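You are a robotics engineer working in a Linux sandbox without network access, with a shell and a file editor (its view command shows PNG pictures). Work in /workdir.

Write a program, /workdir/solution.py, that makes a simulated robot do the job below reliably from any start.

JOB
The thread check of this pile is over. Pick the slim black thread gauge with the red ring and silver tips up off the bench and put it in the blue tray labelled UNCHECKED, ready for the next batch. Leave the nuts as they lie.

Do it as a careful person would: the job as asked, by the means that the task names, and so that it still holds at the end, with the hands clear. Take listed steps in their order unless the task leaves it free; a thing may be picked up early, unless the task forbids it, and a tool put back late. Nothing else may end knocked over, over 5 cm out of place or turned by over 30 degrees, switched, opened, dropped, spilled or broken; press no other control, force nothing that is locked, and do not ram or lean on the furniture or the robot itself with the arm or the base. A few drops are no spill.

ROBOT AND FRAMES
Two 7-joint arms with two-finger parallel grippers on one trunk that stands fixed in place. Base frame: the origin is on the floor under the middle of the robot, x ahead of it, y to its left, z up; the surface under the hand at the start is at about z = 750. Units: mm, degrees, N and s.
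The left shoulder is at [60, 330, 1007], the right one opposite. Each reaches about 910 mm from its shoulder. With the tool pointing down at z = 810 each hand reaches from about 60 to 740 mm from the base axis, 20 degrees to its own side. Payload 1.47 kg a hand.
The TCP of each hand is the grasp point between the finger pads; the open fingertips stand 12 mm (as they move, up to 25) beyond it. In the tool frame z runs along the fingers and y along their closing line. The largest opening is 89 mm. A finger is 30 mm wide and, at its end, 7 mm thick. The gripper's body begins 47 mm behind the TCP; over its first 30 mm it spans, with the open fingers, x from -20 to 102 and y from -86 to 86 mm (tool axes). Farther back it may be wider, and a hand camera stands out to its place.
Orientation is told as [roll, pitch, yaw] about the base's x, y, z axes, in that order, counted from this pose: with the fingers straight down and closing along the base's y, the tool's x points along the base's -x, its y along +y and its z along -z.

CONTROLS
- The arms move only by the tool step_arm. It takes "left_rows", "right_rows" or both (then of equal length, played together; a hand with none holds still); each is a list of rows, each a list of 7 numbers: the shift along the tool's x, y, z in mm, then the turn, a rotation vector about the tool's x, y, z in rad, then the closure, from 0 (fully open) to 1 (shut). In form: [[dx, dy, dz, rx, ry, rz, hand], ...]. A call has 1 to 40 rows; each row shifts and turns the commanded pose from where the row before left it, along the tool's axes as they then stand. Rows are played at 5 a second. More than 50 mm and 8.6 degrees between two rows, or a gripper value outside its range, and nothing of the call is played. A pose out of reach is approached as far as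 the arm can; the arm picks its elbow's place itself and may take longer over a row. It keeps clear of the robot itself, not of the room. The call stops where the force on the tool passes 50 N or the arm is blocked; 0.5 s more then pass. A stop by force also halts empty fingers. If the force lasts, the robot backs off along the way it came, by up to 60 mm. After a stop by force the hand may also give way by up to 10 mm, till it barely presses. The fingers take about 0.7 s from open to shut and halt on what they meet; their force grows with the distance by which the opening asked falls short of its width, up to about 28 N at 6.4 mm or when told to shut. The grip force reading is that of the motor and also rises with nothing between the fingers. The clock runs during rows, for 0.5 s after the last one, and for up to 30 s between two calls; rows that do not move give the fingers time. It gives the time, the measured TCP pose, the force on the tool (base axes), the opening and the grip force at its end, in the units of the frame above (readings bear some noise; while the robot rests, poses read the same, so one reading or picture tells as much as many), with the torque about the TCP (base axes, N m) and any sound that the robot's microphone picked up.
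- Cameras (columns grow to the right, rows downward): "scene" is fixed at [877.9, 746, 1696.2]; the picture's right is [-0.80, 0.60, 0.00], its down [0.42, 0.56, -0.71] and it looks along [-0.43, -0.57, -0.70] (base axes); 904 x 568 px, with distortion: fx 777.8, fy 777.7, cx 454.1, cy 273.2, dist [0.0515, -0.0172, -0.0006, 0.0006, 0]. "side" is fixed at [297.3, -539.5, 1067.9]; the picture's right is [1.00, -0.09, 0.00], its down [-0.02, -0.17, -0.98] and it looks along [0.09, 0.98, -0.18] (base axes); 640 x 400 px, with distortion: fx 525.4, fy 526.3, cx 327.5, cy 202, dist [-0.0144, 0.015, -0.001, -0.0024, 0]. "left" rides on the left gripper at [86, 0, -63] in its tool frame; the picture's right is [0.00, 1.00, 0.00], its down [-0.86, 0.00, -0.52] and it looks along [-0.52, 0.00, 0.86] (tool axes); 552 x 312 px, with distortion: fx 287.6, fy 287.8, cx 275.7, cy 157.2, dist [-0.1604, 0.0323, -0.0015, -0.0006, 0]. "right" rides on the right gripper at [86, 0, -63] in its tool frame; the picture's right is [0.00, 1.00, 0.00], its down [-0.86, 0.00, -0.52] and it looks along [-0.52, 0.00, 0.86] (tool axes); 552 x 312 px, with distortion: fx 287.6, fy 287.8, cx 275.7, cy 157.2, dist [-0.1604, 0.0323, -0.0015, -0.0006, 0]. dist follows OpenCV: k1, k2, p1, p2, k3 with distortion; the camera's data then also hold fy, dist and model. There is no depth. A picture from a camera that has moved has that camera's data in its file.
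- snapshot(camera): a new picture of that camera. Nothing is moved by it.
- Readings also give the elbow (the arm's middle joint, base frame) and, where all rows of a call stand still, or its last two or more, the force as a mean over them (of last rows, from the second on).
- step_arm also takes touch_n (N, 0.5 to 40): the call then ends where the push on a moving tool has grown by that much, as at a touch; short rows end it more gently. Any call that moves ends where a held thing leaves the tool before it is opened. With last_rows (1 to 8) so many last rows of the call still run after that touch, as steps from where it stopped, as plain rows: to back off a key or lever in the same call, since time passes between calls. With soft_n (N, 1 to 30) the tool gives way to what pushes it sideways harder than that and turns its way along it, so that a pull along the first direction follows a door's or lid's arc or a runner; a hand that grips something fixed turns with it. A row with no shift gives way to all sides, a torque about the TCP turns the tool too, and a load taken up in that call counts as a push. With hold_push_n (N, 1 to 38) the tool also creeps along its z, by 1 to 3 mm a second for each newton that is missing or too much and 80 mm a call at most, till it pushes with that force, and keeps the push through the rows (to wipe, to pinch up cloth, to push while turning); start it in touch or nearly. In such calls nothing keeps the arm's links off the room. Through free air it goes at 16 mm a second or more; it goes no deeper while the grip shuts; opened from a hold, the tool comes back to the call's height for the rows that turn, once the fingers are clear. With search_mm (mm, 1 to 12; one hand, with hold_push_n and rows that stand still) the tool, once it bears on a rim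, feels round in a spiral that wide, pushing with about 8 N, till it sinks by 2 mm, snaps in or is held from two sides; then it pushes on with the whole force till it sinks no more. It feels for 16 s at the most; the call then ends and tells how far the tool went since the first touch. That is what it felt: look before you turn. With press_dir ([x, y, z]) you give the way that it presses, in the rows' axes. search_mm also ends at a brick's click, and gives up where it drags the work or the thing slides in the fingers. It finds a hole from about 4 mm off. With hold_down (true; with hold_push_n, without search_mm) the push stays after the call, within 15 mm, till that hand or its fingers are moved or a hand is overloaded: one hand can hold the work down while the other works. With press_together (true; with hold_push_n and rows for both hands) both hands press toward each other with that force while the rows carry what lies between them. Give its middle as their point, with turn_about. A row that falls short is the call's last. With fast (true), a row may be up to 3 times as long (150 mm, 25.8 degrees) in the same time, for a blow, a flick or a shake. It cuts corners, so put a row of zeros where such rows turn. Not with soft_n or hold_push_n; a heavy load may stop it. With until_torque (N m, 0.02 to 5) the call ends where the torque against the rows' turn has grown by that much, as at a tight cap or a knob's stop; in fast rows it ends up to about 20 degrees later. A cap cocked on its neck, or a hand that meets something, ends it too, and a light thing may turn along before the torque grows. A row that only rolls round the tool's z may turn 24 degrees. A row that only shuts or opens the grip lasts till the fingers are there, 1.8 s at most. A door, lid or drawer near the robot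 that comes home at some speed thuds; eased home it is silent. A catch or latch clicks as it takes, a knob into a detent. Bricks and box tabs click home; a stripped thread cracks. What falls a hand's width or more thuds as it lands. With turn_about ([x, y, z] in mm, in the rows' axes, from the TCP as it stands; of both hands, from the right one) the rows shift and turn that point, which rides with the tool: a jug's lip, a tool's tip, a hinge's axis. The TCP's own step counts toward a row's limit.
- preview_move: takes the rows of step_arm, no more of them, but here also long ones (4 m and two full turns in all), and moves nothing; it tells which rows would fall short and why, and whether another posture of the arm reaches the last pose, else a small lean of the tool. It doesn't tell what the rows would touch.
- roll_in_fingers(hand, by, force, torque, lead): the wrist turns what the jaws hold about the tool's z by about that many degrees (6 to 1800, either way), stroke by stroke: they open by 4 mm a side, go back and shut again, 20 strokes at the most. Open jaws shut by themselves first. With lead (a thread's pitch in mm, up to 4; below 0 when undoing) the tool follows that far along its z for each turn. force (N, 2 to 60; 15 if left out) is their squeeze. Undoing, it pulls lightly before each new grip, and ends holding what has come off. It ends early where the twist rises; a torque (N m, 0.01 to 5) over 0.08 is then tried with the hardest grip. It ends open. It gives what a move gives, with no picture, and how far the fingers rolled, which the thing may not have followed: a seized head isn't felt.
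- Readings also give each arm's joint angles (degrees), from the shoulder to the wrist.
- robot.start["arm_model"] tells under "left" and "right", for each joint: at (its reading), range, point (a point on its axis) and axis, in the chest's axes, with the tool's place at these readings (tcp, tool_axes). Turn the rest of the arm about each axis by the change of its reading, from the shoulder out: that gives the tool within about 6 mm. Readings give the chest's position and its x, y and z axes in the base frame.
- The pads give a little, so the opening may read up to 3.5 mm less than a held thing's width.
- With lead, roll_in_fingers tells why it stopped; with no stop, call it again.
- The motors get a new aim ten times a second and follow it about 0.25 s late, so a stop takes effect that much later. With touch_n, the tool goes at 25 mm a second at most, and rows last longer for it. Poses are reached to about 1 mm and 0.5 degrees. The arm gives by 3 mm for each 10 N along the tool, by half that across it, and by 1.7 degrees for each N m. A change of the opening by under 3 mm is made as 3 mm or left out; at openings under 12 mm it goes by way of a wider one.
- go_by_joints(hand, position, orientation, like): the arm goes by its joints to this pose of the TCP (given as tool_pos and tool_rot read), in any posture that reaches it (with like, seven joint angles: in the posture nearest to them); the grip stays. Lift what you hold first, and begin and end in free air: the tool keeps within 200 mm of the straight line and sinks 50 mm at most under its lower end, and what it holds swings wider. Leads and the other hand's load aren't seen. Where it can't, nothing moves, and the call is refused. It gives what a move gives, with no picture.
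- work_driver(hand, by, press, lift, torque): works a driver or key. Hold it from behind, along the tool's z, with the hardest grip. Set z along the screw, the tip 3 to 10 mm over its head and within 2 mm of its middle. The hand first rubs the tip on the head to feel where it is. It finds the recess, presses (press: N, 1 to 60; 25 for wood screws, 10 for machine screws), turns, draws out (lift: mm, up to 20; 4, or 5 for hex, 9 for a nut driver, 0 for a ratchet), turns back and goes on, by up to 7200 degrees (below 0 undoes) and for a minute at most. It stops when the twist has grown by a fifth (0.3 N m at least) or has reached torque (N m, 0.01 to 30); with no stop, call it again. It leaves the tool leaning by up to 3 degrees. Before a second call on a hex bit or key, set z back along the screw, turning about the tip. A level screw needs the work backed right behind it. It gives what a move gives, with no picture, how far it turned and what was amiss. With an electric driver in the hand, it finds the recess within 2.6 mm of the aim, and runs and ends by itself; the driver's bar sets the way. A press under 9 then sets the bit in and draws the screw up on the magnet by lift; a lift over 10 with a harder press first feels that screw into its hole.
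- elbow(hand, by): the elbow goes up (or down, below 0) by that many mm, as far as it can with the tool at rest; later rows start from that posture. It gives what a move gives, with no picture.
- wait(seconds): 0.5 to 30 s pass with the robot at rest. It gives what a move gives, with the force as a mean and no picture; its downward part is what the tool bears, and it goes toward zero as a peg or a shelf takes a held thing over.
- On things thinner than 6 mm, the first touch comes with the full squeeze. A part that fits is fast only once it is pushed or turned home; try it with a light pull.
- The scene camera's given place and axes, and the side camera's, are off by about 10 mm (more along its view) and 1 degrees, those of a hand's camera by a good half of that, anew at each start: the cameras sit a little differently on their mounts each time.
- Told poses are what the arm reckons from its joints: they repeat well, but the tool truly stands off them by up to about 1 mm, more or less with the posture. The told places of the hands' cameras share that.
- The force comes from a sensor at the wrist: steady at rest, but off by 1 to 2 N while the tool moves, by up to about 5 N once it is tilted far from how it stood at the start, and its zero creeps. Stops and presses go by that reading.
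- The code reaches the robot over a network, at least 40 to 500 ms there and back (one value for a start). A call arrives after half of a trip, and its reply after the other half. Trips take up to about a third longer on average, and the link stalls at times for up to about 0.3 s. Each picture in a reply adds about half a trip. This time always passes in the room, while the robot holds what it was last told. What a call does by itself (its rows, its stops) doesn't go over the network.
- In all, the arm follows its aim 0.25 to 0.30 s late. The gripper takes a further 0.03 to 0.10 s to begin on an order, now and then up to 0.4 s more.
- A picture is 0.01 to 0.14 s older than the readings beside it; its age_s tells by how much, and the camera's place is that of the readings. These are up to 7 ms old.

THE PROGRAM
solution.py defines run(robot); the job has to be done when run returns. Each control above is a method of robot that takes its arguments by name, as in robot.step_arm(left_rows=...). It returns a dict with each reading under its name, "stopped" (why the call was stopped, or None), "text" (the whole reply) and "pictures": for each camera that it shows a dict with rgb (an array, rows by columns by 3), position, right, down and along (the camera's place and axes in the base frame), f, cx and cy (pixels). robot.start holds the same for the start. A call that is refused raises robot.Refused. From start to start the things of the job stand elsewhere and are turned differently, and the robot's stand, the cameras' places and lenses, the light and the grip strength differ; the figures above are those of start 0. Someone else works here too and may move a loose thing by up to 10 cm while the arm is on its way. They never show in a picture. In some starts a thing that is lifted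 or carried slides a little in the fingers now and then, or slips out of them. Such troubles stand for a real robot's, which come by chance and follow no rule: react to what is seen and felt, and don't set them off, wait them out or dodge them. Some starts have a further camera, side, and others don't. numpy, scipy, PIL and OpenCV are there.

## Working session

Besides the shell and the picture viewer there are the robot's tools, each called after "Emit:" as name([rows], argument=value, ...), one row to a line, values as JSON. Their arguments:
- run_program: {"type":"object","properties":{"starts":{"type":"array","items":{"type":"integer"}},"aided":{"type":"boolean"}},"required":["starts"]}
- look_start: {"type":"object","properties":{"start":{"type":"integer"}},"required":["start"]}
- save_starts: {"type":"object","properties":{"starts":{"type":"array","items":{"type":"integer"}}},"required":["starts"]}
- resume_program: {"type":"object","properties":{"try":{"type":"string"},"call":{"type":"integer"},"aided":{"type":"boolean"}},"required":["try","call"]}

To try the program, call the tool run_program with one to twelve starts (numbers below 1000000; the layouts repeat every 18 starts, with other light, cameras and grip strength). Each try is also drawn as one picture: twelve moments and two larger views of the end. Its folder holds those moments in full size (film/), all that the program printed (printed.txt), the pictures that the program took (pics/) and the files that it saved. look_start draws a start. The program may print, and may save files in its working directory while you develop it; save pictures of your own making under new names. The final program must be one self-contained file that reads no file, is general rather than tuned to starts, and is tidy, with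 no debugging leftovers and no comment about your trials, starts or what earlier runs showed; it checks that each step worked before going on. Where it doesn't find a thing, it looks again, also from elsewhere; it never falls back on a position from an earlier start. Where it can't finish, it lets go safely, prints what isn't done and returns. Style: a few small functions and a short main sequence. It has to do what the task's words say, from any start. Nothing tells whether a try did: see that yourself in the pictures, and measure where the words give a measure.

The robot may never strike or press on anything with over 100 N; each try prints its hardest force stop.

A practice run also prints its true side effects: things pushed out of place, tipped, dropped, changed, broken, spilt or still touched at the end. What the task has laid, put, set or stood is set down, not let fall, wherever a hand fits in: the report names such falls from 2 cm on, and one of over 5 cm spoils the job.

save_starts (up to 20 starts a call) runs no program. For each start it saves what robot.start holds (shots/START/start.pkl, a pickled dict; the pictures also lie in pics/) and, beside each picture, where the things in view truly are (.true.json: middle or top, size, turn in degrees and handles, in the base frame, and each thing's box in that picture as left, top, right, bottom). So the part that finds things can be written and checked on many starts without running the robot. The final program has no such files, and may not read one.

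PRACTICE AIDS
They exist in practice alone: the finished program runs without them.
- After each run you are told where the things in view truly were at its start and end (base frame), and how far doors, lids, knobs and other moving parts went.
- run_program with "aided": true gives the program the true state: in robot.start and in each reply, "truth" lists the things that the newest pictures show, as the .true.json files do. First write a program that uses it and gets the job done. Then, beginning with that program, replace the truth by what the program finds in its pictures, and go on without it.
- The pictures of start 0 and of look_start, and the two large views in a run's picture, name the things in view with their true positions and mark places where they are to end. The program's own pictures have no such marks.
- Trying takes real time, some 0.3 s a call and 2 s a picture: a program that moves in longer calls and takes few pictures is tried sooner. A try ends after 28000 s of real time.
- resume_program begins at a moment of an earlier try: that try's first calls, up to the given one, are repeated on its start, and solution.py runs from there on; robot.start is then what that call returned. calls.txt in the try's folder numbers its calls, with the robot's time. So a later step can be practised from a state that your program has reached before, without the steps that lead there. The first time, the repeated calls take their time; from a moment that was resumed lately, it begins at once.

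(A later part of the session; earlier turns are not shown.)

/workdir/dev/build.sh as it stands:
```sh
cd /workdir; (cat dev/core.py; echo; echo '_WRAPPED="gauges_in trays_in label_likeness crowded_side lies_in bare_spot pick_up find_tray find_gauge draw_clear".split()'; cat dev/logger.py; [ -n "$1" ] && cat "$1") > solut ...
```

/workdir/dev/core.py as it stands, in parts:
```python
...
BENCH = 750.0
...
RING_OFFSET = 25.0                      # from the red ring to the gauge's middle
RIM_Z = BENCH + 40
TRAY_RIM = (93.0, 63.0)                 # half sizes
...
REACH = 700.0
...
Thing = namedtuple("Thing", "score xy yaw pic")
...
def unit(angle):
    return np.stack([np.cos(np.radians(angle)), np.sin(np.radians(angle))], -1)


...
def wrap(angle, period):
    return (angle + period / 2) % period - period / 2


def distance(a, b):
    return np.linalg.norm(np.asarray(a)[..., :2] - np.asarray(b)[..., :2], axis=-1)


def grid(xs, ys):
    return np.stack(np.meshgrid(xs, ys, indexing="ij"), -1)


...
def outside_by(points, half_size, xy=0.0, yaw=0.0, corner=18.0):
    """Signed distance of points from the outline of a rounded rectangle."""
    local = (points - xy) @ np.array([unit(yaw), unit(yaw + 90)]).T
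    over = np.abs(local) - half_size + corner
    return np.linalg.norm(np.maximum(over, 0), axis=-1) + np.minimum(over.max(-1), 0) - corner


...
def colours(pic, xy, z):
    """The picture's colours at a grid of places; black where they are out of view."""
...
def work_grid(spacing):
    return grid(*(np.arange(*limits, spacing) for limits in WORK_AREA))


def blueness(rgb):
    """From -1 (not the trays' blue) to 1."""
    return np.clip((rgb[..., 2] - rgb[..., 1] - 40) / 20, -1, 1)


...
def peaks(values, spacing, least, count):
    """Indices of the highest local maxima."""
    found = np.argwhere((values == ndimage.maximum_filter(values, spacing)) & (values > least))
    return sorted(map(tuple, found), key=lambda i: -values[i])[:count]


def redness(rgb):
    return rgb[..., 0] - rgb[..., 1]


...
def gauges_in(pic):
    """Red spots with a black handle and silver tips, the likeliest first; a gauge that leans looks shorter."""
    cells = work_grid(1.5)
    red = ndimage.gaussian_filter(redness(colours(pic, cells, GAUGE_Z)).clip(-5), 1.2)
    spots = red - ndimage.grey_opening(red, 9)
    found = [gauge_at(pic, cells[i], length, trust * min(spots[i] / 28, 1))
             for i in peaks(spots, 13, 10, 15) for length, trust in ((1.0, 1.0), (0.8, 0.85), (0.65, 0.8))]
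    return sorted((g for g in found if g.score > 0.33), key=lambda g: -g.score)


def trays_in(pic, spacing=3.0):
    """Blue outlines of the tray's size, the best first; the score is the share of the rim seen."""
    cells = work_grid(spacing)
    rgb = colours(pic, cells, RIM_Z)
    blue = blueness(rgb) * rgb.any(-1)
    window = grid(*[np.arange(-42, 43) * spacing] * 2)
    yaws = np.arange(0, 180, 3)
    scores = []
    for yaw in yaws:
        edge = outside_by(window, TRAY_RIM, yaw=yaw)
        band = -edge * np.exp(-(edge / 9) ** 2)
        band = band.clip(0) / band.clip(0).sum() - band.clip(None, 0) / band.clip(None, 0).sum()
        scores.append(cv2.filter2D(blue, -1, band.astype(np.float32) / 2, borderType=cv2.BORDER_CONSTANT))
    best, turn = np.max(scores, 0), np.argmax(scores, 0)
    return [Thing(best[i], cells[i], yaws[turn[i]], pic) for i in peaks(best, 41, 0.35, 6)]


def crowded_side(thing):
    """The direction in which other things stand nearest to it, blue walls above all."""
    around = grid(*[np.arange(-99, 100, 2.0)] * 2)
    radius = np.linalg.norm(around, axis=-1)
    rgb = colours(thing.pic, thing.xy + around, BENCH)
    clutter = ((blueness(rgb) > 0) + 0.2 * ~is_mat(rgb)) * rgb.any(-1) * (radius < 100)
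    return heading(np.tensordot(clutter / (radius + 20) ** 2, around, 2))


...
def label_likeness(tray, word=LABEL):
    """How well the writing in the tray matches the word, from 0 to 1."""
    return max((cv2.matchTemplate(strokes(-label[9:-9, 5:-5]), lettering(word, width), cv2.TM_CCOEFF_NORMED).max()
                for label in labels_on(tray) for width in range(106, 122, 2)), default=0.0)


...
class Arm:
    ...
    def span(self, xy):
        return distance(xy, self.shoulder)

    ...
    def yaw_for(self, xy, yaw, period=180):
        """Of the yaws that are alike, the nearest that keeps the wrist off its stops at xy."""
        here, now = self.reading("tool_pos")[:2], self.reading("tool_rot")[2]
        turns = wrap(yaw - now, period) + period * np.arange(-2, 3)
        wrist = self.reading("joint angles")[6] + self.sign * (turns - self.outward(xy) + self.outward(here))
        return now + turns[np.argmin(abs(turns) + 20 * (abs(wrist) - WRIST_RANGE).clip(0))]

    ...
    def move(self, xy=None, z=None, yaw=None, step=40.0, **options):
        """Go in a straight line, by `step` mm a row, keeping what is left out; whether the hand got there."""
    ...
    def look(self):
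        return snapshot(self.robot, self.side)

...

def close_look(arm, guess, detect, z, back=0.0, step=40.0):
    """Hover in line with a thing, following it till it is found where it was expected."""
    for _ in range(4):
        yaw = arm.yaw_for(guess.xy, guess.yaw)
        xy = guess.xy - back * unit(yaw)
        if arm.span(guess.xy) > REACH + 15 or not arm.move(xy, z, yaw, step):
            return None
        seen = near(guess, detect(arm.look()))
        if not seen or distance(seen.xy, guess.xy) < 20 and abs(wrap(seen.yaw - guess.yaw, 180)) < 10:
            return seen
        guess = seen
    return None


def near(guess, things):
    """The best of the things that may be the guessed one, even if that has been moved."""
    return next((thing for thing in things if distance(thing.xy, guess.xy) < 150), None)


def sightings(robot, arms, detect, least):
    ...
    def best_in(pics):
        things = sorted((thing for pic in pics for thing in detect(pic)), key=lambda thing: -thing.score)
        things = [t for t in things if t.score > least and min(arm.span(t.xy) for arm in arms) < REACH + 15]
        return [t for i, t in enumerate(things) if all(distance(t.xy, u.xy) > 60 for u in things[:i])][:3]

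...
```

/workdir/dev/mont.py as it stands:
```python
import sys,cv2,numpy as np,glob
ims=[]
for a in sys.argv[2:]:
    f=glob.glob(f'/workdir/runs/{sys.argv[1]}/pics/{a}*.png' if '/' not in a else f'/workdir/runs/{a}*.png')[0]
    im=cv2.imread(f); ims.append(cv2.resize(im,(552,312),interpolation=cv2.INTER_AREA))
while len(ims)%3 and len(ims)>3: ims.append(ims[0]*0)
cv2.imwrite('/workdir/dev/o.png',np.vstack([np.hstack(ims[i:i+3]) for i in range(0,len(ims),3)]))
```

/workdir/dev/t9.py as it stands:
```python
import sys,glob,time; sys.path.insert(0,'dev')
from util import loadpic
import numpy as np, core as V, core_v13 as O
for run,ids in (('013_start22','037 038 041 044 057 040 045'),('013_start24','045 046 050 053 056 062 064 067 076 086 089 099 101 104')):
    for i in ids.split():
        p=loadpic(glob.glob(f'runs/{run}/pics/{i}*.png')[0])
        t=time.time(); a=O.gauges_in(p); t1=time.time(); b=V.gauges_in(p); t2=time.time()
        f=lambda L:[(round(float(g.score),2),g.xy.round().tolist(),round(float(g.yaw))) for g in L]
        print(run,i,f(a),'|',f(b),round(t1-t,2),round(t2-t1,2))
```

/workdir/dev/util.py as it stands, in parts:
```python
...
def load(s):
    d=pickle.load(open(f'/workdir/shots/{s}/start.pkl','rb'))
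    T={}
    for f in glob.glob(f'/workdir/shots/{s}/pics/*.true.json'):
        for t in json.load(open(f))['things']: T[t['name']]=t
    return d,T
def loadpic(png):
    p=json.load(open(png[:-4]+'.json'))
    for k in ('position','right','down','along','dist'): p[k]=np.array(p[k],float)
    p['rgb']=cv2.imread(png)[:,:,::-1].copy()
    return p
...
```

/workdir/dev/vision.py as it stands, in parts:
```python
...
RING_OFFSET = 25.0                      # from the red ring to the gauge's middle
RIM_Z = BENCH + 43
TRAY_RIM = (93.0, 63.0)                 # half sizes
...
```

```bash
cd /workdir && cp dev/core.py dev/core_v15.py && python - <<'E'
s=open('dev/core.py').read()
old=s[s.index('def trays_in'):s.index('def crowded_side')]
new='''def rim_pattern(yaw):
    """A filter that answers to blue just inside the tray's outline and none just outside."""
    edge = outside_by(grid(*[np.arange(-126, 127, 3.0)] * 2), TRAY_RIM, yaw=yaw)
    band = -edge * np.exp(-(edge / 9) ** 2)
    return np.float32(band.clip(0) / band.clip(0).sum() - band.clip(None, 0) / band.clip(None, 0).sum()) / 2


RIM_YAWS = np.arange(0, 180, 3)
RIM_PATTERNS = [rim_pattern(yaw) for yaw in RIM_YAWS]


def rims_in(pic):
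    """Blue outlines of the tray's size; the score is the share of the rim seen."""
    cells = work_grid(3.0)
    rgb = colours(pic, cells, RIM_Z)
    blue = blueness(rgb) * rgb.any(-1)
    scores = [cv2.filter2D(blue, -1, pattern, borderType=cv2.BORDER_CONSTANT) for pattern in RIM_PATTERNS]
    best, turn = np.max(scores, 0), np.argmax(scores, 0)
    return [Thing(best[i], cells[i], RIM_YAWS[turn[i]], pic) for i in peaks(best, 41, 0.35, 6)]


def trays_in(pic):
    """Trays, the likeliest first, allowing for a camera that sits nearer or farther than it is told to."""
    places = pic["position"] + np.outer(np.arange(-24, 25, 8), pic["along"])
    return likeliest_first(tray for place in places for tray in rims_in({**pic, "position": place}))


'''
s=s.replace(old,new)
s=s.replace('''def redness(rgb):''','''def likeliest_first(things):
    return sorted(things, key=lambda thing: -thing.score)


def redness(rgb):''')
s=s.replace("return sorted((g for g in found if g.score > 0.33), key=lambda g: -g.score)","return likeliest_first(gauge for gauge in found if gauge.score > 0.33)")
s=s.replace("things = sorted((thing for pic in pics for thing in detect(pic)), key=lambda thing: -thing.score)","things = likeliest_first(thing for pic in pics for thing in detect(pic))")
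s=s.replace("RIM_Z = BENCH + 40","RIM_Z = BENCH + 43")
open('dev/core.py','w').write(s)
E
cat > dev/t13.py <<'E'
import sys,glob,time; sys.path.insert(0,'dev')
from util import loadpic
import numpy as np, core as V, core_v15 as O, cv2
from multiprocessing import Pool
cv2.setNumThreads(1)
kind=sys.argv[1]
SH=(-24,-12,0,12,24)
def job(f):
    p=loadpic(f); out=[]
    if p['position'][2]>1000: return out
    fw=p['along'][:2]/np.linalg.norm(p['along'][:2]); aim=p['position'][:2]+(86 if kind=='gauge' else 131)*fw
    b=[t for t in (O.gauges_in if kind=='gauge' else O.trays_in)(p) if V.distance(t.xy,aim)<25]
    if not b or kind=='label' and p['position'][2]<960: return out
    for s in SH:
        q=dict(p,position=p['position']+s*p['along'])
        t=V.near(b[0],(V.gauges_in if kind=='gauge' else V.trays_in)(q))
        d=t.xy-b[0].xy if t else np.zeros(2)
        sc=0 if not t else V.label_likeness(t) if kind=='label' else t.score
        out.append((s,sc,abs(d@V.unit(b[0].yaw)),abs(d@V.unit(b[0].yaw+90)),abs(V.wrap(t.yaw-b[0].yaw,180)) if t else 0,f))
    return out
fs=[f for f in sorted(glob.glob('runs/01[56]_*/pics/*.png')) if 'scene' not in f and 'side' not in f and '000_' not in f]
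if kind!='gauge': fs=fs[::int(sys.argv[2])]
R=sum(Pool(2).map(job,fs,1),[])
for s in SH:
    r=[x for x in R if x[0]==s]; w=min(r,key=lambda x:x[1])
    print(s,len(r),np.percentile([x[1] for x in r],[0,5,10,50]).round(2),*[np.percentile([x[k] for x in r],[50,95,100]).round(1) for k in (2,3,4)],w[5][5:])
E
python - <<'E'
import sys,glob,time; sys.path.insert(0,'dev')
from util import loadpic
import core as V
for i in '008 028 030 033 035 038 051 001'.split():
    p=loadpic(glob.glob(f'runs/016_start3074/pics/{i}*.png')[0]); t=time.time(); T=V.trays_in(p)
    print(i,round(time.time()-t,2),[(round(float(t.score),2),t.xy.tolist(),int(t.yaw)) for t in T[:2]],round(float(V.label_likeness(T[0])),2))
E
time python dev/t13.py gauge
```

```text
008 2.4 [(0.97, [518.0, -91.0], 45), (0.91, [518.0, -91.0], 45)] 0.69
028 2.53 [(0.74, [512.0, -91.0], 45), (0.69, [512.0, -91.0], 45)] 0.69
030 2.54 [(0.8, [512.0, -94.0], 45), (0.75, [515.0, -94.0], 45)] 0.22
033 2.48 [(0.79, [515.0, -91.0], 45), (0.73, [512.0, -94.0], 42)] 0.17
035 2.52 [(0.66, [518.0, -94.0], 45), (0.64, [518.0, -91.0], 45)] 0.64
038 2.55 [(0.76, [515.0, -94.0], 45), (0.75, [518.0, -91.0], 45)] 0.58
051 2.47 [(0.72, [515.0, -97.0], 45), (0.67, [515.0, -94.0], 45)] 0.64
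001 2.4 [(0.82, [500.0, -112.0], 45), (0.8, [500.0, -115.0], 45)] 0.07
-24 130 [0.35 0.49 0.57 0.75] [ 4.3  7.  41.6] [ 0.3  7.9 16.6] [ 0.2 14.3 82. ] 015_start1807/pics/029_right.png
-12 130 [0.37 0.59 0.63 0.8 ] [ 2.1  3.5 19.7] [ 0.1  0.7 13.7] [ 0.2  1.  84. ] 015_start1807/pics/024_right.png
0 130 [0.38 0.59 0.64 0.82] [ 0.   0.  39.4] [ 0.   0.  18.2] [ 0.   0.  42.7] 015_start1807/pics/024_right.png
12 130 [0.38 0.57 0.63 0.79] [ 1.8  3.3 32.4] [ 0.2  0.9 14. ] [ 0.2  1.1 74.4] 015_start1807/pics/022_right.png
24 130 [0.49 0.58 0.62 0.71] [ 3.5  5.8 15.2] [0.3 1.4 8.6] [ 0.2  1.  16.4] 015_start1807/pics/022_right.png
real	1m29.744s
user	2m51.499s
sys	0m5.748s
```

```bash
cd /workdir && python - <<'E'
s=open('dev/core.py').read()
s=s.replace("for length, trust in ((1.0, 1.0), (0.8, 0.85), (0.65, 0.8))]","for length, trust in GAUGE_LENGTHS.items()]")
s=s.replace('''RIM_Z = BENCH + 43
''','''GAUGE_LENGTHS = {1.1: 1.0, 1.0: 1.0, 0.9: 1.0, 0.78: 0.75, 0.65: 0.75}   # how long it may look: trust in that
RIM_Z = BENCH + 43
''')
open('dev/core.py','w').write(s)
t=open('dev/t13.py').read()
t=t.replace("b=[t for t in (O.gauges_in if kind=='gauge' else O.trays_in)(p) if V.distance(t.xy,aim)<25]","b=[t for t in (O.gauges_in if kind=='gauge' else O.trays_in)(p)[:1] if V.distance(t.xy,aim)<25]")
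t+="for x in R:\n    if x[3]>4 or x[4]>5 or x[2]>12: print(x[0],np.round(x[1:5],2),x[5][5:])\n"
open('dev/t13.py','w').write(t)
E
time python dev/t13.py gauge; python dev/t9.py | cut -d'|' -f2 | cut -c1-50 | head -14 | tr '\n' ';'; python dev/mont.py 015_start1807 022 024 029
```

```text
-24 126 [0.37 0.6  0.63 0.81] [4.  5.6 6.4] [ 0.2  1.3 10.5] [ 0.2  0.7 14.4] 015_start1807/pics/029_right.png
-12 126 [0.43 0.62 0.66 0.82] [2.  3.3 4.5] [0.1 0.7 7.3] [ 0.2  0.9 12.5] 015_start1807/pics/029_right.png
0 126 [0.46 0.64 0.68 0.82] [0.  1.5 1.9] [0.  0.2 0.5] [0.  0.5 1.6] 015_start1807/pics/029_right.png
12 126 [0.5  0.65 0.7  0.83] [1.7 3.  3.8] [0.2 0.7 1.1] [0.2 0.7 1.4] 015_start1807/pics/022_right.png
24 126 [0.51 0.61 0.68 0.83] [4.  5.3 6.1] [0.3 1.2 2.2] [0.2 0.9 1.4] 015_start1807/pics/049_right.png
-24 [ 0.37  4.13 10.54 14.44] 015_start1807/pics/029_right.png
-12 [ 0.43  4.54  7.28 12.54] 015_start1807/pics/029_right.png
 [(0.51, [430.0, 16.0], 119), (0.48, [419.0, 21.0]; [(0.52, [429.0, 16.0], 118), (0.49, [419.0, 22.0]; [(0.52, [431.0, 14.0], 118), (0.38, [431.0, 19.0]; [(0.55, [429.0, 10.0], 100), (0.51, [429.0, 10.0]; [(0.58, [435.0, 12.0], 122), (0.57, [434.0, 12.0]; [] 0.09 0.29; [] 0.09 0.29; [(0.65, [549.0, -15.0], 159), (0.61, [551.0, -16.; [(0.66, [549.0, -15.0], 159), (0.59, [552.0, -16.; [(0.72, [549.0, -14.0], 159), (0.72, [550.0, -15.; [(0.42, [547.0, -9.0], 159), (0.38, [548.0, -8.0]; [(0.38, [547.0, -10.0], 159), (0.37, [545.0, -9.0; [(0.65, [547.0, -10.0], 159), (0.64, [547.0, -10.; [(0.41, [548.0, -10.0], 159), (0.37, [547.0, -9.0;
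real	2m10.139s
user	4m7.636s
sys	0m5.832s
```

View /workdir/dev/o.png

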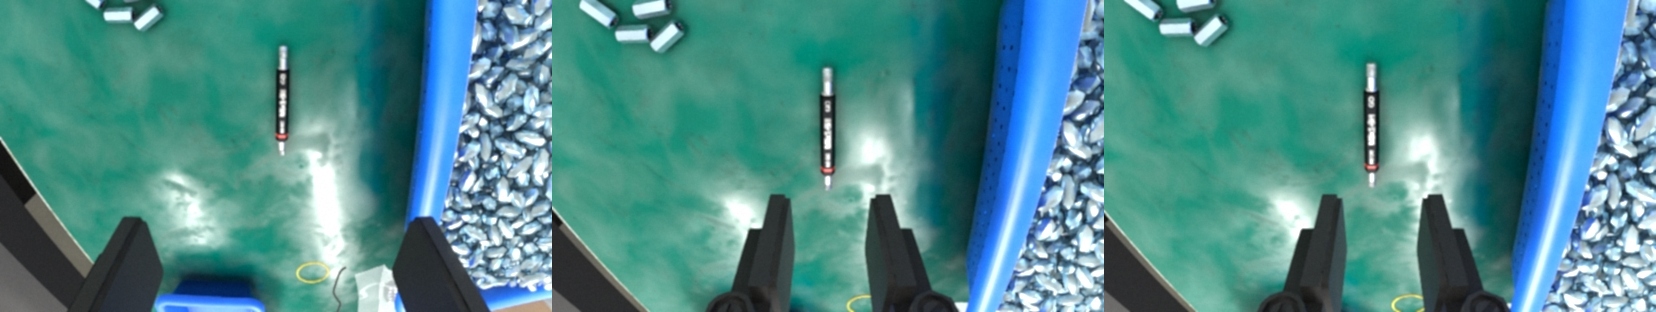

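```bash
cd /workdir && python - <<'E'
s=open('dev/core.py').read()
old=s[s.index('def close_look'):s.index('def near(')]
new='''def close_look(arm, guess, detect, z, back=0.0, step=40.0):
    """Hover in line with a thing, following it and varying the view, till it is found where it was expected."""
    for shift in (0, 0, 30, -30):
        yaw = arm.yaw_for(guess.xy, guess.yaw)
        xy = guess.xy - (back + shift) * unit(yaw)
        if arm.span(guess.xy) > REACH + 15 or not arm.move(xy, z, yaw, step):
            return None
        seen = near(guess, detect(arm.look()))
        if seen and distance(seen.xy, guess.xy) < 20 and abs(wrap(seen.yaw - guess.yaw, 180)) < 10:
            return seen
        guess = seen or guess
    return None


'''
open('dev/core.py','w').write(s.replace(old,new))
E
(timeout 560 python dev/t13.py tray 5 > dev/t13_tray.txt); cat dev/t13_tray.txt
```

```text
-24 11 [0.72 0.73 0.74 0.86] [3.  6.3 6.6] [0.  1.5 1.5] [0. 0. 0.] 015_start2169/pics/028_left.png
-12 11 [0.75 0.75 0.76 0.96] [0.  7.8 9. ] [0.  2.3 3. ] [0. 0. 0.] 015_start902/pics/026_left.png
0 11 [0.74 0.75 0.77 0.96] [3.  7.8 9. ] [0.  2.3 3. ] [0. 0. 0.] 015_start2169/pics/028_left.png
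12 11 [0.75 0.75 0.76 0.96] [0.  7.8 9. ] [0.  2.3 3. ] [0. 0. 0.] 015_start902/pics/026_left.png
24 11 [0.69 0.72 0.74 0.95] [3.  7.8 9. ] [0.3 2.3 3. ] [0. 0. 0.] 015_start902/pics/026_left.png
```

```bash
cd /workdir && cat > dev/t14.py <<'E'
import sys,os,glob; sys.path.insert(0,'dev')
from util import load,loadpic
import numpy as np, core as V, cv2
from multiprocessing import Pool
cv2.setNumThreads(1)
def job(s):
    d,T=load(s); g=np.array(T['thread gauge']['centre']); t=T.get('unchecked nuts tray')
    p=d['pictures']['scene']
    G=V.gauges_in(p); R=V.trays_in(p)
    reach=lambda x:min(V.distance(x.xy,(60,330)),V.distance(x.xy,(60,-330)))<715
    R=[r for r in R if reach(r)]
    tt=[r for r in R if t and V.distance(r.xy,t['centre'])<60]; ff=[r for r in R if not t or V.distance(r.xy,t['centre'])>=60]
    gg=[x for x in G if V.distance(x.xy,g)<60]; gf=[x for x in G if V.distance(x.xy,g)>=60 and reach(x)]
    f=lambda L:round(float(L[0].score),2) if L else 0
    return s,f(tt),f(ff),f(gg),f(gf)
R=np.array(Pool(2).map(job,sorted(map(int,os.listdir('shots')))))
print('tray true',np.sort(R[:,1])[:6],'other',np.sort(R[:,2])[-8:],'gauge true',np.sort(R[:,3])[:4],'false',np.sort(R[:,4])[-4:])
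def lab(f):
    p=loadpic(f)
    if not 960<p['position'][2]<985: return
    fw=p['along'][:2]/np.linalg.norm(p['along'][:2]); aim=p['position'][:2]+131*fw
    T=[t for t in V.trays_in(p)[:1] if V.distance(t.xy,aim)<25]
    return T and (round(float(V.label_likeness(T[0])),2),round(float(max(V.label_likeness(T[0],w) for w in ('PASSED','REJECT'))),2))
fs=[]
for r in sorted(glob.glob('runs/01[56]_*')):
    fs+=[f for f in sorted(glob.glob(r+'/pics/0*.png')) if 'scene' not in f and 'side' not in f and 3<int(os.path.basename(f)[:3])][:1]
L=[x for x in Pool(2).map(lab,fs) if x]; print(sorted(L))
E
timeout 560 python dev/t14.py
```

```text
tray true [0.66 0.74 0.75 0.83 0.84 0.85] other [0.45 0.46 0.47 0.47 0.48 0.57 0.57 0.68] gauge true [0.54 0.56 0.56 0.56] false [0. 0. 0. 0.]
[(0.48, 0.26), (0.52, 0.28), (0.53, 0.3), (0.53, 0.35), (0.54, 0.31), (0.55, 0.35), (0.56, 0.28), (0.56, 0.29), (0.58, 0.27), (0.59, 0.31), (0.6, 0.28), (0.61, 0.34), (0.61, 0.36), (0.61, 0.37), (0.62, 0.23), (0.62, 0.28), (0.63, 0.29), (0.66, 0.3), (0.67, 0.28), (0.68, 0.35), (0.69, 0.28), (0.69, 0.34), (0.71, 0.33), (0.73, 0.3)]
```

```bash
cd /workdir && cp dev/core.py solution.py && awk 'length>120' solution.py; python -c "import solution"; md5sum solution.py; python -c "print([s%18 for s in [4140,4321,4502,4683,4864,5045,5226,5407,5588,5769, 5950,6131,6312,6493,6674,6855,7036,7217]])"
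```

```text
365d8f73236fbf4619ae83d78f602aeb  solution.py
[0, 1, 2, 3, 4, 5, 6, 7, 8, 9, 10, 11, 12, 13, 14, 15, 16, 17]
```

Emit:
run_program(starts=[3074,1807,4140,4321,4502,4683,4864,5045,5226,5407])

```text
start 3074: the program ran to its end; ended at 62 s after 34 calls; force stops 0; side effects: none; picture: runs/017_start3074/film.png
truly, at the start (base frame, mm): thread gauge middle [676.0, 173.0, 754.0], turned 168.0 degrees; unchecked nuts tray middle [515.0, -91.0, 772.0], turned 45.0 degrees; coupling nut middle [562.0, 284.0, 754.0], turned 38.0 degrees; coupling nut middle [578.0, 265.0, 754.0], turned 75.0 degrees; coupling nut middle [598.0, 258.0, 755.0], turned 110.0 degrees; coupling nut middle [596.0, 276.0, 754.0], turned 82.0 degrees; coupling nut middle [601.0, 336.0, 754.0], turned 174.0 degrees; coupling nut middle [604.0, 357.0, 754.0], turned 29.0 degrees; coupling nut middle [616.0, 335.0, 754.0], turned 33.0 degrees; coupling nut middle [622.0, 357.0, 763.0], turned -35.0 degrees; coupling nut middle [630.0, 326.0, 755.0], turned 145.0 degrees; coupling nut middle [617.0, 355.0, 755.0], turned 34.0 degrees; coupling nut middle [641.0, 312.0, 754.0], turned 30.0 degrees; coupling nut middle [616.0, 378.0, 754.0], turned 5.0 degrees; coupling nut middle [636.0, 349.0, 754.0], turned -135.0 degrees; coupling nut middle [647.0, 329.0, 754.0], turned -171.0 degrees
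truly, at the end (base frame, mm): thread gauge middle [511.0, -90.0, 758.0], turned 135.0 degrees; unchecked nuts tray middle [515.0, -91.0, 772.0], turned 45.0 degrees; yellow rubber band middle [672.0, -43.0, 751.0]; black cord middle [699.0, -129.0, 751.0]; clear bag of steel balls middle [781.0, -135.0, 762.0]; mobile phone middle [745.0, -300.0, 754.0], turned -80.0 degrees; coupling nut middle [598.0, 258.0, 755.0], turned 110.0 degrees; coupling nut middle [578.0, 265.0, 754.0], turned 75.0 degrees; coupling nut middle [596.0, 276.0, 754.0], turned 82.0 degrees; coupling nut middle [562.0, 284.0, 754.0], turned 38.0 degrees; small carton front flap middle [910.0, -191.0, 871.0], turned to -0.0 degrees (shut 0.0, open 170.0); tall clear plastic bag middle [930.0, -186.0, 900.0]; reject tray middle [740.0, -670.0, 772.0], turned -90.0 degrees; parts basket middle [878.0, 117.0, 793.0], turned -93.0 degrees; small brown carton middle [930.0, -190.0, 811.0], turned -90.0 degrees
truly, parts that move: small carton front flap turns from 0 (shut) to 170 (open) degrees: -0 at the start, -0 to -0 on the way, -0 at the end
The gauge lies in the UNCHECKED tray.

start 1807: the program ran to its end; ended at 72 s after 39 calls; force stops 0; side effects: none; picture: runs/017_start1807/film.png
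truly, at the start (base frame, mm): thread gauge middle [576.0, 73.0, 754.0], turned 168.0 degrees; unchecked nuts tray middle [433.0, -205.0, 772.0], turned -104.0 degrees; coupling nut middle [478.0, 165.0, 754.0], turned 75.0 degrees; coupling nut middle [498.0, 158.0, 755.0], turned 110.0 degrees; coupling nut middle [462.0, 184.0, 754.0], turned 38.0 degrees; coupling nut middle [496.0, 176.0, 754.0], turned 82.0 degrees; coupling nut middle [501.0, 236.0, 754.0], turned 174.0 degrees; coupling nut middle [541.0, 212.0, 754.0], turned 30.0 degrees; coupling nut middle [516.0, 235.0, 754.0], turned 33.0 degrees; coupling nut middle [530.0, 226.0, 755.0], turned 145.0 degrees; coupling nut middle [522.0, 257.0, 763.0], turned -35.0 degrees; coupling nut middle [547.0, 229.0, 754.0], turned -171.0 degrees; coupling nut middle [557.0, 241.0, 763.0], turned 34.0 degrees; coupling nut middle [504.0, 257.0, 754.0], turned 29.0 degrees; coupling nut middle [559.0, 221.0, 755.0], turned 10.0 degrees; coupling nut middle [517.0, 255.0, 755.0], turned 34.0 degrees
truly, at the end (base frame, mm): thread gauge middle [431.0, -200.0, 758.0], turned 168.0 degrees; unchecked nuts tray middle [433.0, -205.0, 772.0], turned -104.0 degrees; yellow rubber band middle [572.0, -143.0, 751.0]; black cord middle [599.0, -229.0, 751.0]; coupling nut middle [514.0, 576.0, 754.0], turned 170.0 degrees; clear bag of steel balls middle [681.0, -235.0, 762.0]; coupling nut middle [540.0, 565.0, 754.0], turned -141.0 degrees; mobile phone middle [645.0, -400.0, 754.0], turned -80.0 degrees; coupling nut middle [536.0, 437.0, 754.0], turned -136.0 degrees; coupling nut middle [561.0, 464.0, 754.0], turned 135.0 degrees; coupling nut middle [578.0, 468.0, 754.0], turned 171.0 degrees; coupling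 nut middle [558.0, 436.0, 754.0], turned 162.0 degrees; coupling nut middle [543.0, 399.0, 754.0], turned 157.0 degrees; coupling nut middle [576.0, 376.0, 755.0], turned -44.0 degrees; coupling nut middle [599.0, 397.0, 755.0], turned -106.0 degrees; coupling nut middle [498.0, 158.0, 755.0], turned 110.0 degrees
truly, parts that move: small carton front flap turns from 0 (shut) to 170 (open) degrees: -0 at the start, -0 to -0 on the way, -0 at the end
The gauge lies in the UNCHECKED tray.

start 4140: the program ran to its end; ended at 61 s after 33 calls; force stops 0; side effects: none; picture: runs/017_start4140/film.png
truly, at the start (base frame, mm): thread gauge middle [576.0, 173.0, 754.0], turned 168.0 degrees; unchecked nuts tray middle [377.0, 136.0, 772.0], turned -7.0 degrees; coupling nut middle [522.0, 357.0, 763.0], turned -35.0 degrees; coupling nut middle [501.0, 336.0, 754.0], turned 174.0 degrees; coupling nut middle [504.0, 357.0, 754.0], turned 29.0 degrees; coupling nut middle [462.0, 284.0, 754.0], turned 38.0 degrees; coupling nut middle [517.0, 355.0, 755.0], turned 34.0 degrees; coupling nut middle [516.0, 335.0, 754.0], turned 33.0 degrees; coupling nut middle [540.0, 384.0, 764.0], turned 137.0 degrees; coupling nut middle [516.0, 378.0, 754.0], turned 5.0 degrees; coupling nut middle [557.0, 341.0, 763.0], turned 34.0 degrees; coupling nut middle [496.0, 276.0, 754.0], turned 82.0 degrees; coupling nut middle [478.0, 265.0, 754.0], turned 75.0 degrees; coupling nut middle [530.0, 326.0, 755.0], turned 145.0 degrees; coupling nut middle [530.0, 371.0, 755.0], turned -158.0 degrees; coupling nut middle [536.0, 349.0, 754.0], turned -135.0 degrees
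truly, at the end (base frame, mm): thread gauge middle [378.0, 131.0, 758.0], turned 84.0 degrees; unchecked nuts tray middle [377.0, 136.0, 772.0], turned -7.0 degrees; coupling nut middle [478.0, 265.0, 754.0], turned 75.0 degrees; coupling nut middle [462.0, 284.0, 754.0], turned 38.0 degrees; coupling nut middle [498.0, 258.0, 755.0], turned 110.0 degrees; coupling nut middle [496.0, 276.0, 754.0], turned 82.0 degrees; coupling nut middle [501.0, 336.0, 754.0], turned 174.0 degrees; coupling nut middle [541.0, 312.0, 754.0], turned 30.0 degrees; coupling nut middle [516.0, 335.0, 754.0], turned 33.0 degrees; coupling nut middle [530.0, 326.0, 755.0], turned 145.0 degrees; coupling nut middle [504.0, 357.0, 754.0], turned 29.0 degrees; yellow rubber band middle [572.0, -43.0, 751.0]; coupling nut middle [547.0, 329.0, 754.0], turned -171.0 degrees; coupling nut middle [559.0, 321.0, 755.0], turned 10.0 degrees; coupling nut middle [522.0, 357.0, 763.0], turned -35.0 degrees; coupling nut middle [517.0, 355.0, 755.0], turned 34.0 degrees
The gauge lies in the UNCHECKED tray.

start 4321: the program ran to its end; ended at 63 s after 36 calls; force stops 0; side effects: none; picture: runs/017_start4321/film.png
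truly, at the start (base frame, mm): thread gauge middle [576.0, 123.0, 754.0], turned 168.0 degrees; unchecked nuts tray middle [392.0, -70.0, 772.0], turned -111.0 degrees; coupling nut middle [462.0, 234.0, 754.0], turned 38.0 degrees; coupling nut middle [478.0, 215.0, 754.0], turned 75.0 degrees; coupling nut middle [496.0, 226.0, 754.0], turned 82.0 degrees; coupling nut middle [498.0, 208.0, 755.0], turned 110.0 degrees; coupling nut middle [501.0, 286.0, 754.0], turned 174.0 degrees; coupling nut middle [522.0, 307.0, 763.0], turned -35.0 degrees; coupling nut middle [516.0, 285.0, 754.0], turned 33.0 degrees; coupling nut middle [504.0, 307.0, 754.0], turned 29.0 degrees; coupling nut middle [530.0, 276.0, 755.0], turned 145.0 degrees; coupling nut middle [517.0, 305.0, 755.0], turned 34.0 degrees; coupling nut middle [541.0, 262.0, 754.0], turned 30.0 degrees; coupling nut middle [557.0, 291.0, 763.0], turned 34.0 degrees; coupling nut middle [536.0, 299.0, 754.0], turned -135.0 degrees; coupling nut middle [547.0, 279.0, 754.0], turned -171.0 degrees
truly, at the end (base frame, mm): thread gauge middle [391.0, -69.0, 758.0], turned 160.0 degrees; unchecked nuts tray middle [392.0, -70.0, 772.0], turned -111.0 degrees; yellow rubber band middle [572.0, -93.0, 751.0]; black cord middle [599.0, -179.0, 751.0]; coupling nut middle [498.0, 208.0, 755.0], turned 110.0 degrees; coupling nut middle [478.0, 215.0, 754.0], turned 75.0 degrees; clear bag of steel balls middle [681.0, -185.0, 762.0]; coupling nut middle [462.0, 234.0, 754.0], turned 38.0 degrees; coupling nut middle [496.0, 226.0, 754.0], turned 82.0 degrees; reject tray middle [640.0, -720.0, 772.0], turned -90.0 degrees; coupling nut middle [541.0, 262.0, 754.0], turned 30.0 degrees; mobile phone middle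 [645.0, -350.0, 754.0], turned -80.0 degrees; coupling nut middle [501.0, 286.0, 754.0], turned 174.0 degrees; coupling nut middle [530.0, 276.0, 755.0], turned 145.0 degrees; coupling nut middle [516.0, 285.0, 754.0], turned 33.0 degrees; coupling nut middle [581.0, 256.0, 755.0], turned 128.0 degrees
The gauge lies in the UNCHECKED tray.

start 4502: the program ran to its end; ended at 67 s after 33 calls; force stops 0; side effects: none; picture: runs/017_start4502/film.png
truly, at the start (base frame, mm): thread gauge middle [626.0, 123.0, 754.0], turned 168.0 degrees; unchecked nuts tray middle [454.0, 73.0, 772.0], turned 115.0 degrees; yellow rubber band middle [622.0, -93.0, 751.0]; black cord middle [649.0, -179.0, 751.0]; coupling nut middle [512.0, 234.0, 754.0], turned 38.0 degrees; coupling nut middle [528.0, 215.0, 754.0], turned 75.0 degrees; coupling nut middle [546.0, 226.0, 754.0], turned 82.0 degrees; coupling nut middle [551.0, 286.0, 754.0], turned 174.0 degrees; coupling nut middle [548.0, 208.0, 755.0], turned 110.0 degrees; coupling nut middle [554.0, 307.0, 754.0], turned 29.0 degrees; coupling nut middle [571.0, 307.0, 763.0], turned -34.0 degrees; coupling nut middle [566.0, 285.0, 754.0], turned 33.0 degrees; coupling nut middle [567.0, 305.0, 755.0], turned 34.0 degrees; coupling nut middle [566.0, 328.0, 754.0], turned 5.0 degrees; coupling nut middle [580.0, 276.0, 755.0], turned 145.0 degrees; coupling nut middle [562.0, 355.0, 755.0], turned -25.0 degrees
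truly, at the end (base frame, mm): thread gauge middle [457.0, 70.0, 758.0], turned -156.0 degrees; unchecked nuts tray middle [454.0, 73.0, 772.0], turned 115.0 degrees; coupling nut middle [528.0, 215.0, 754.0], turned 75.0 degrees; coupling nut middle [548.0, 208.0, 755.0], turned 110.0 degrees; coupling nut middle [512.0, 234.0, 754.0], turned 38.0 degrees; coupling nut middle [546.0, 226.0, 754.0], turned 82.0 degrees; yellow rubber band middle [622.0, -93.0, 751.0]; coupling nut middle [591.0, 262.0, 754.0], turned 30.0 degrees; coupling nut middle [551.0, 286.0, 754.0], turned 174.0 degrees; coupling nut middle [580.0, 276.0, 755.0], turned 145.0 degrees; coupling nut middle [566.0, 285.0, 754.0], turned 33.0 degrees; coupling nut middle [597.0, 279.0, 754.0], turned -171.0 degrees; coupling nut middle [609.0, 272.0, 755.0], turned 10.0 degrees; coupling nut middle [631.0, 257.0, 755.0], turned 128.0 degrees; coupling nut middle [554.0, 307.0, 754.0], turned 29.0 degrees; coupling nut middle [571.0, 307.0, 763.0], turned -34.0 degrees
The gauge lies in the UNCHECKED tray.

start 4683: the program ran to its end; ended at 119 s after 74 calls; force stops 0; side effects: none; picture: runs/017_start4683/film.png
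truly, at the start (base frame, mm): thread gauge middle [676.0, 173.0, 754.0], turned 168.0 degrees; unchecked nuts tray middle [576.0, -180.0, 772.0], turned 89.0 degrees; coupling nut middle [578.0, 265.0, 754.0], turned 75.0 degrees; coupling nut middle [562.0, 284.0, 754.0], turned 38.0 degrees; coupling nut middle [598.0, 258.0, 755.0], turned 110.0 degrees; coupling nut middle [596.0, 276.0, 754.0], turned 82.0 degrees; coupling nut middle [601.0, 336.0, 754.0], turned 174.0 degrees; coupling nut middle [616.0, 335.0, 754.0], turned 33.0 degrees; coupling nut middle [641.0, 312.0, 754.0], turned 30.0 degrees; coupling nut middle [630.0, 326.0, 755.0], turned 145.0 degrees; coupling nut middle [604.0, 357.0, 754.0], turned 29.0 degrees; coupling nut middle [622.0, 357.0, 763.0], turned -35.0 degrees; coupling nut middle [617.0, 355.0, 755.0], turned 34.0 degrees; coupling nut middle [647.0, 329.0, 754.0], turned -171.0 degrees; coupling nut middle [659.0, 321.0, 755.0], turned 10.0 degrees; coupling nut middle [636.0, 349.0, 754.0], turned -135.0 degrees
truly, at the end (base frame, mm): thread gauge middle [575.0, -175.0, 758.0], turned 179.0 degrees; unchecked nuts tray middle [576.0, -180.0, 772.0], turned 89.0 degrees; black cord middle [699.0, -129.0, 751.0]; yellow rubber band middle [672.0, -43.0, 751.0]; clear bag of steel balls middle [781.0, -135.0, 762.0]; mobile phone middle [745.0, -300.0, 754.0], turned -80.0 degrees; small carton front flap middle [910.0, -191.0, 871.0], turned to -0.0 degrees (shut 0.0, open 170.0); coupling nut middle [614.0, 676.0, 754.0], turned 170.0 degrees; tall clear plastic bag middle [930.0, -186.0, 900.0]; coupling nut middle [636.0, 537.0, 754.0], turned -136.0 degrees; small brown carton middle [930.0, -190.0, 811.0],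 turned -90.0 degrees; small carton back flap middle [950.0, -191.0, 871.0], turned to -0.0 degrees (shut 0.0, open 170.0); coupling nut middle [643.0, 499.0, 754.0], turned 157.0 degrees; coupling nut middle [612.0, 404.0, 755.0], turned -25.0 degrees; coupling nut middle [638.0, 432.0, 755.0], turned 44.0 degrees; coupling nut middle [657.0, 448.0, 754.0], turned -40.0 degrees
truly, parts that move: small carton front flap turns from 0 (shut) to 170 (open) degrees: -0 at the start, -0 to -0 on the way, -0 at the end; small carton back flap turns from 0 (shut) to 170 (open) degrees: -0 at the start, -0 to -0 on the way, -0 at the end
The gauge lies in the UNCHECKED tray.

start 4864: the program ran to its end; ended at 70 s after 40 calls; force stops 0; side effects: none; picture: runs/017_start4864/film.png
truly, at the start (base frame, mm): thread gauge middle [626.0, 123.0, 754.0], turned 168.0 degrees; unchecked nuts tray middle [465.0, -78.0, 772.0], turned -156.0 degrees; coupling nut middle [512.0, 234.0, 754.0], turned 38.0 degrees; coupling nut middle [528.0, 215.0, 754.0], turned 75.0 degrees; coupling nut middle [546.0, 226.0, 754.0], turned 82.0 degrees; coupling nut middle [548.0, 208.0, 755.0], turned 110.0 degrees; coupling nut middle [551.0, 286.0, 754.0], turned 174.0 degrees; coupling nut middle [572.0, 307.0, 763.0], turned -35.0 degrees; coupling nut middle [554.0, 307.0, 754.0], turned 29.0 degrees; coupling nut middle [566.0, 285.0, 754.0], turned 33.0 degrees; coupling nut middle [567.0, 305.0, 755.0], turned 34.0 degrees; coupling nut middle [580.0, 276.0, 755.0], turned 145.0 degrees; coupling nut middle [566.0, 328.0, 754.0], turned 5.0 degrees; coupling nut middle [591.0, 262.0, 754.0], turned 30.0 degrees; coupling nut middle [586.0, 299.0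, 754.0], turned -135.0 degrees; coupling nut middle [580.0, 321.0, 755.0], turned -158.0 degrees
truly, at the end (base frame, mm): thread gauge middle [463.0, -78.0, 758.0], turned 114.0 degrees; unchecked nuts tray middle [465.0, -78.0, 772.0], turned -156.0 degrees; yellow rubber band middle [622.0, -93.0, 751.0]; black cord middle [649.0, -179.0, 751.0]; clear bag of steel balls middle [731.0, -185.0, 762.0]; coupling nut middle [548.0, 208.0, 755.0], turned 110.0 degrees; coupling nut middle [528.0, 215.0, 754.0], turned 75.0 degrees; coupling nut middle [512.0, 234.0, 754.0], turned 38.0 degrees; coupling nut middle [546.0, 226.0, 754.0], turned 82.0 degrees; coupling nut middle [591.0, 262.0, 754.0], turned 30.0 degrees; mobile phone middle [695.0, -350.0, 754.0], turned -80.0 degrees; coupling nut middle [580.0, 276.0, 755.0], turned 145.0 degrees; coupling nut middle [551.0, 286.0, 754.0], turned 174.0 degrees; coupling nut middle [631.0, 256.0, 755.0], turned 128.0 degrees; coupling nut middle [566.0, 285.0, 754.0], turned 33.0 degrees; coupling nut middle [609.0, 271.0, 755.0], turned 10.0 degrees
The gauge lies in the UNCHECKED tray.

start 5045: the program ran to its end; ended at 70 s after 38 calls; force stops 0; side effects: none; picture: runs/017_start5045/film.png
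truly, at the start (base frame, mm): thread gauge middle [676.0, 123.0, 754.0], turned 168.0 degrees; unchecked nuts tray middle [560.0, -62.0, 772.0], turned -79.0 degrees; coupling nut middle [562.0, 234.0, 754.0], turned 38.0 degrees; coupling nut middle [578.0, 215.0, 754.0], turned 75.0 degrees; coupling nut middle [598.0, 208.0, 755.0], turned 110.0 degrees; coupling nut middle [596.0, 226.0, 754.0], turned 82.0 degrees; coupling nut middle [601.0, 286.0, 754.0], turned 174.0 degrees; coupling nut middle [616.0, 285.0, 754.0], turned 33.0 degrees; coupling nut middle [604.0, 307.0, 754.0], turned 29.0 degrees; coupling nut middle [622.0, 307.0, 763.0], turned -35.0 degrees; coupling nut middle [630.0, 276.0, 755.0], turned 145.0 degrees; coupling nut middle [617.0, 305.0, 755.0], turned 34.0 degrees; coupling nut middle [641.0, 262.0, 754.0], turned 30.0 degrees; coupling nut middle [616.0, 328.0, 754.0], turned 5.0 degrees; coupling nut middle [636.0, 299.0, 754.0], turned -135.0 degrees; coupling nut middle [647.0, 279.0, 754.0], turned -171.0 degrees
truly, at the end (base frame, mm): thread gauge middle [558.0, -63.0, 758.0], turned -168.0 degrees; unchecked nuts tray middle [560.0, -62.0, 772.0], turned -79.0 degrees; yellow rubber band middle [672.0, -93.0, 751.0]; black cord middle [699.0, -179.0, 751.0]; clear bag of steel balls middle [781.0, -185.0, 762.0]; coupling nut middle [598.0, 208.0, 755.0], turned 110.0 degrees; coupling nut middle [578.0, 215.0, 754.0], turned 75.0 degrees; coupling nut middle [596.0, 226.0, 754.0], turned 82.0 degrees; coupling nut middle [562.0, 234.0, 754.0], turned 38.0 degrees; coupling nut middle [641.0, 262.0, 754.0], turned 30.0 degrees; parts basket middle [878.0, 67.0, 793.0], turned -93.0 degrees; coupling nut middle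 [681.0, 256.0, 755.0], turned 128.0 degrees; coupling nut middle [630.0, 276.0, 755.0], turned 145.0 degrees; coupling nut middle [659.0, 271.0, 755.0], turned 10.0 degrees; coupling nut middle [601.0, 286.0, 754.0], turned 174.0 degrees; coupling nut middle [616.0, 285.0, 754.0], turned 33.0 degrees
truly, parts that move: small carton front flap turns from 0 (shut) to 170 (open) degrees: -0 at the start, -0 to -0 on the way, -0 at the end
The gauge lies in the UNCHECKED tray.

start 5226: the program ran to its end; ended at 70 s after 36 calls; force stops 0; side effects: none; picture: runs/017_start5226/film.png
truly, at the start (base frame, mm): thread gauge middle [676.0, 123.0, 754.0], turned 168.0 degrees; unchecked nuts tray middle [522.0, -69.0, 772.0], turned -21.0 degrees; coupling nut middle [562.0, 234.0, 754.0], turned 38.0 degrees; coupling nut middle [578.0, 215.0, 754.0], turned 75.0 degrees; coupling nut middle [598.0, 208.0, 755.0], turned 110.0 degrees; coupling nut middle [596.0, 226.0, 754.0], turned 82.0 degrees; coupling nut middle [601.0, 286.0, 754.0], turned 174.0 degrees; coupling nut middle [604.0, 307.0, 754.0], turned 29.0 degrees; coupling nut middle [616.0, 285.0, 754.0], turned 33.0 degrees; coupling nut middle [622.0, 307.0, 763.0], turned -35.0 degrees; coupling nut middle [617.0, 305.0, 755.0], turned 34.0 degrees; coupling nut middle [630.0, 276.0, 755.0], turned 145.0 degrees; coupling nut middle [641.0, 262.0, 754.0], turned 30.0 degrees; coupling nut middle [616.0, 328.0, 754.0], turned 5.0 degrees; coupling nut middle [636.0, 299.0, 754.0], turned -135.0 degrees; coupling nut middle [647.0, 279.0, 754.0], turned -171.0 degrees
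truly, at the end (base frame, mm): thread gauge middle [520.0, -73.0, 758.0], turned -111.0 degrees; unchecked nuts tray middle [522.0, -69.0, 772.0], turned -21.0 degrees; yellow rubber band middle [672.0, -93.0, 751.0]; black cord middle [699.0, -179.0, 751.0]; clear bag of steel balls middle [781.0, -185.0, 762.0]; coupling nut middle [598.0, 208.0, 755.0], turned 110.0 degrees; coupling nut middle [578.0, 215.0, 754.0], turned 75.0 degrees; coupling nut middle [596.0, 226.0, 754.0], turned 82.0 degrees; coupling nut middle [562.0, 234.0, 754.0], turned 38.0 degrees; mobile phone middle [745.0, -350.0, 754.0], turned -80.0 degrees; coupling nut middle [641.0, 262.0, 754.0], turned 30.0 degrees; coupling nut middle [630.0, 276.0, 755.0], turned 145.0 degrees; coupling nut middle [681.0, 256.0, 755.0], turned 128.0 degrees; coupling nut middle [601.0, 286.0, 754.0], turned 174.0 degrees; coupling nut middle [616.0, 285.0, 754.0], turned 33.0 degrees; parts basket middle [878.0, 67.0, 793.0], turned -93.0 degrees
truly, parts that move: small carton front flap turns from 0 (shut) to 170 (open) degrees: -0 at the start, -0 to -0 on the way, -0 at the end
The gauge lies in the UNCHECKED tray.

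start 5407: the program ran to its end; ended at 71 s after 33 calls; force stops 0; side effects: none; picture: runs/017_start5407/film.png
truly, at the start (base frame, mm): thread gauge middle [576.0, 73.0, 754.0], turned 168.0 degrees; unchecked nuts tray middle [433.0, -205.0, 772.0], turned -104.0 degrees; coupling nut middle [478.0, 165.0, 754.0], turned 75.0 degrees; coupling nut middle [498.0, 158.0, 755.0], turned 110.0 degrees; coupling nut middle [462.0, 184.0, 754.0], turned 38.0 degrees; coupling nut middle [496.0, 176.0, 754.0], turned 82.0 degrees; coupling nut middle [541.0, 212.0, 754.0], turned 30.0 degrees; coupling nut middle [501.0, 236.0, 754.0], turned 174.0 degrees; coupling nut middle [530.0, 226.0, 755.0], turned 145.0 degrees; coupling nut middle [516.0, 235.0, 754.0], turned 33.0 degrees; coupling nut middle [522.0, 257.0, 763.0], turned -35.0 degrees; coupling nut middle [547.0, 229.0, 754.0], turned -171.0 degrees; coupling nut middle [559.0, 221.0, 755.0], turned 10.0 degrees; coupling nut middle [557.0, 241.0, 763.0], turned 34.0 degrees; coupling nut middle [504.0, 257.0, 754.0], turned 29.0 degrees; coupling nut middle [581.0, 206.0, 755.0], turned 128.0 degrees
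truly, at the end (base frame, mm): thread gauge middle [433.0, -202.0, 758.0], turned 165.0 degrees; unchecked nuts tray middle [433.0, -205.0, 772.0], turned -104.0 degrees; yellow rubber band middle [572.0, -143.0, 751.0]; black cord middle [599.0, -229.0, 751.0]; clear bag of steel balls middle [681.0, -235.0, 762.0]; coupling nut middle [514.0, 576.0, 754.0], turned 170.0 degrees; coupling nut middle [540.0, 565.0, 754.0], turned -141.0 degrees; mobile phone middle [645.0, -400.0, 754.0], turned -80.0 degrees; coupling nut middle [536.0, 437.0, 754.0], turned -136.0 degrees; coupling nut middle [561.0, 464.0, 754.0], turned 135.0 degrees; coupling nut middle [578.0, 468.0, 754.0], turned 171.0 degrees; coupling nut middle [558.0, 436.0, 754.0], turned 162.0 degrees; coupling nut middle [543.0, 399.0, 754.0], turned 157.0 degrees; small carton front flap middle [810.0, -291.0, 871.0], turned to -0.0 degrees (shut 0.0, open 170.0); coupling nut middle [576.0, 376.0, 755.0], turned -44.0 degrees; coupling nut middle [599.0, 397.0, 755.0], turned -106.0 degrees
truly, parts that move: small carton front flap turns from 0 (shut) to 170 (open) degrees: -0 at the start, -0 to -0 on the way, -0 at the end
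The gauge lies in the UNCHECKED tray.
```

```bash
cd /workdir && awk '{printf "%s:%s ", $2, substr($4,1,4)}' runs/017_start4683/calls.txt; echo; ls runs/017_start4683/pics | grep png | tr '\n' ' '
```

```text
0.1:snap 0.2:snap 0.4:snap 10.7:go_b 12.8:go_b 14.0:step 14.1:snap 16.6:snap 16.8:snap 16.9:snap 20.2:go_b 22.8:go_b 25.1:step 25.1:snap 26.5:step 26.6:snap 30.6:go_b 30.6:snap 33.1:step 33.2:snap 34.3:step 39.1:step 41.6:step 43.8:step 45.4:step 47.5:step 52.3:step 54.7:step 56.7:step 59.1:step 60.3:step 60.5:snap 60.6:snap 60.8:snap 63.5:go_b 66.5:go_b 68.7:step 68.8:snap 73.0:step 73.1:snap 74.8:step 74.9:snap 76.4:step 76.5:snap 78.4:step 78.5:snap 80.0:step 80.0:snap 80.2:snap 80.3:snap 82.2:step 82.3:snap 86.0:step 86.1:snap 87.4:step 92.2:step 94.4:step 96.7:step 98.3:step 100.5:step 100.6:snap 103.8:step 108.4:step 110.5:step 112.5:step 114.3:step 115.6:step 115.7:snap 115.8:snap 115.9:snap 117.3:step 117.4:snap 118.8:step 118.9:snap 
000_left.png 000_right.png 000_scene.png 000_side.png 001_scene.png 002_left.png 003_right.png 008_right.png 009_scene.png 010_left.png 011_right.png 016_left.png 018_left.png 021_left.png 023_left.png 039_scene.png 040_left.png 041_right.png 046_right.png 049_right.png 051_right.png 053_right.png 056_right.png 058_scene.png 059_left.png 060_right.png 062_right.png 065_right.png 074_right.png 083_scene.png 084_left.png 085_right.png 087_right.png 089_right.png 
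```

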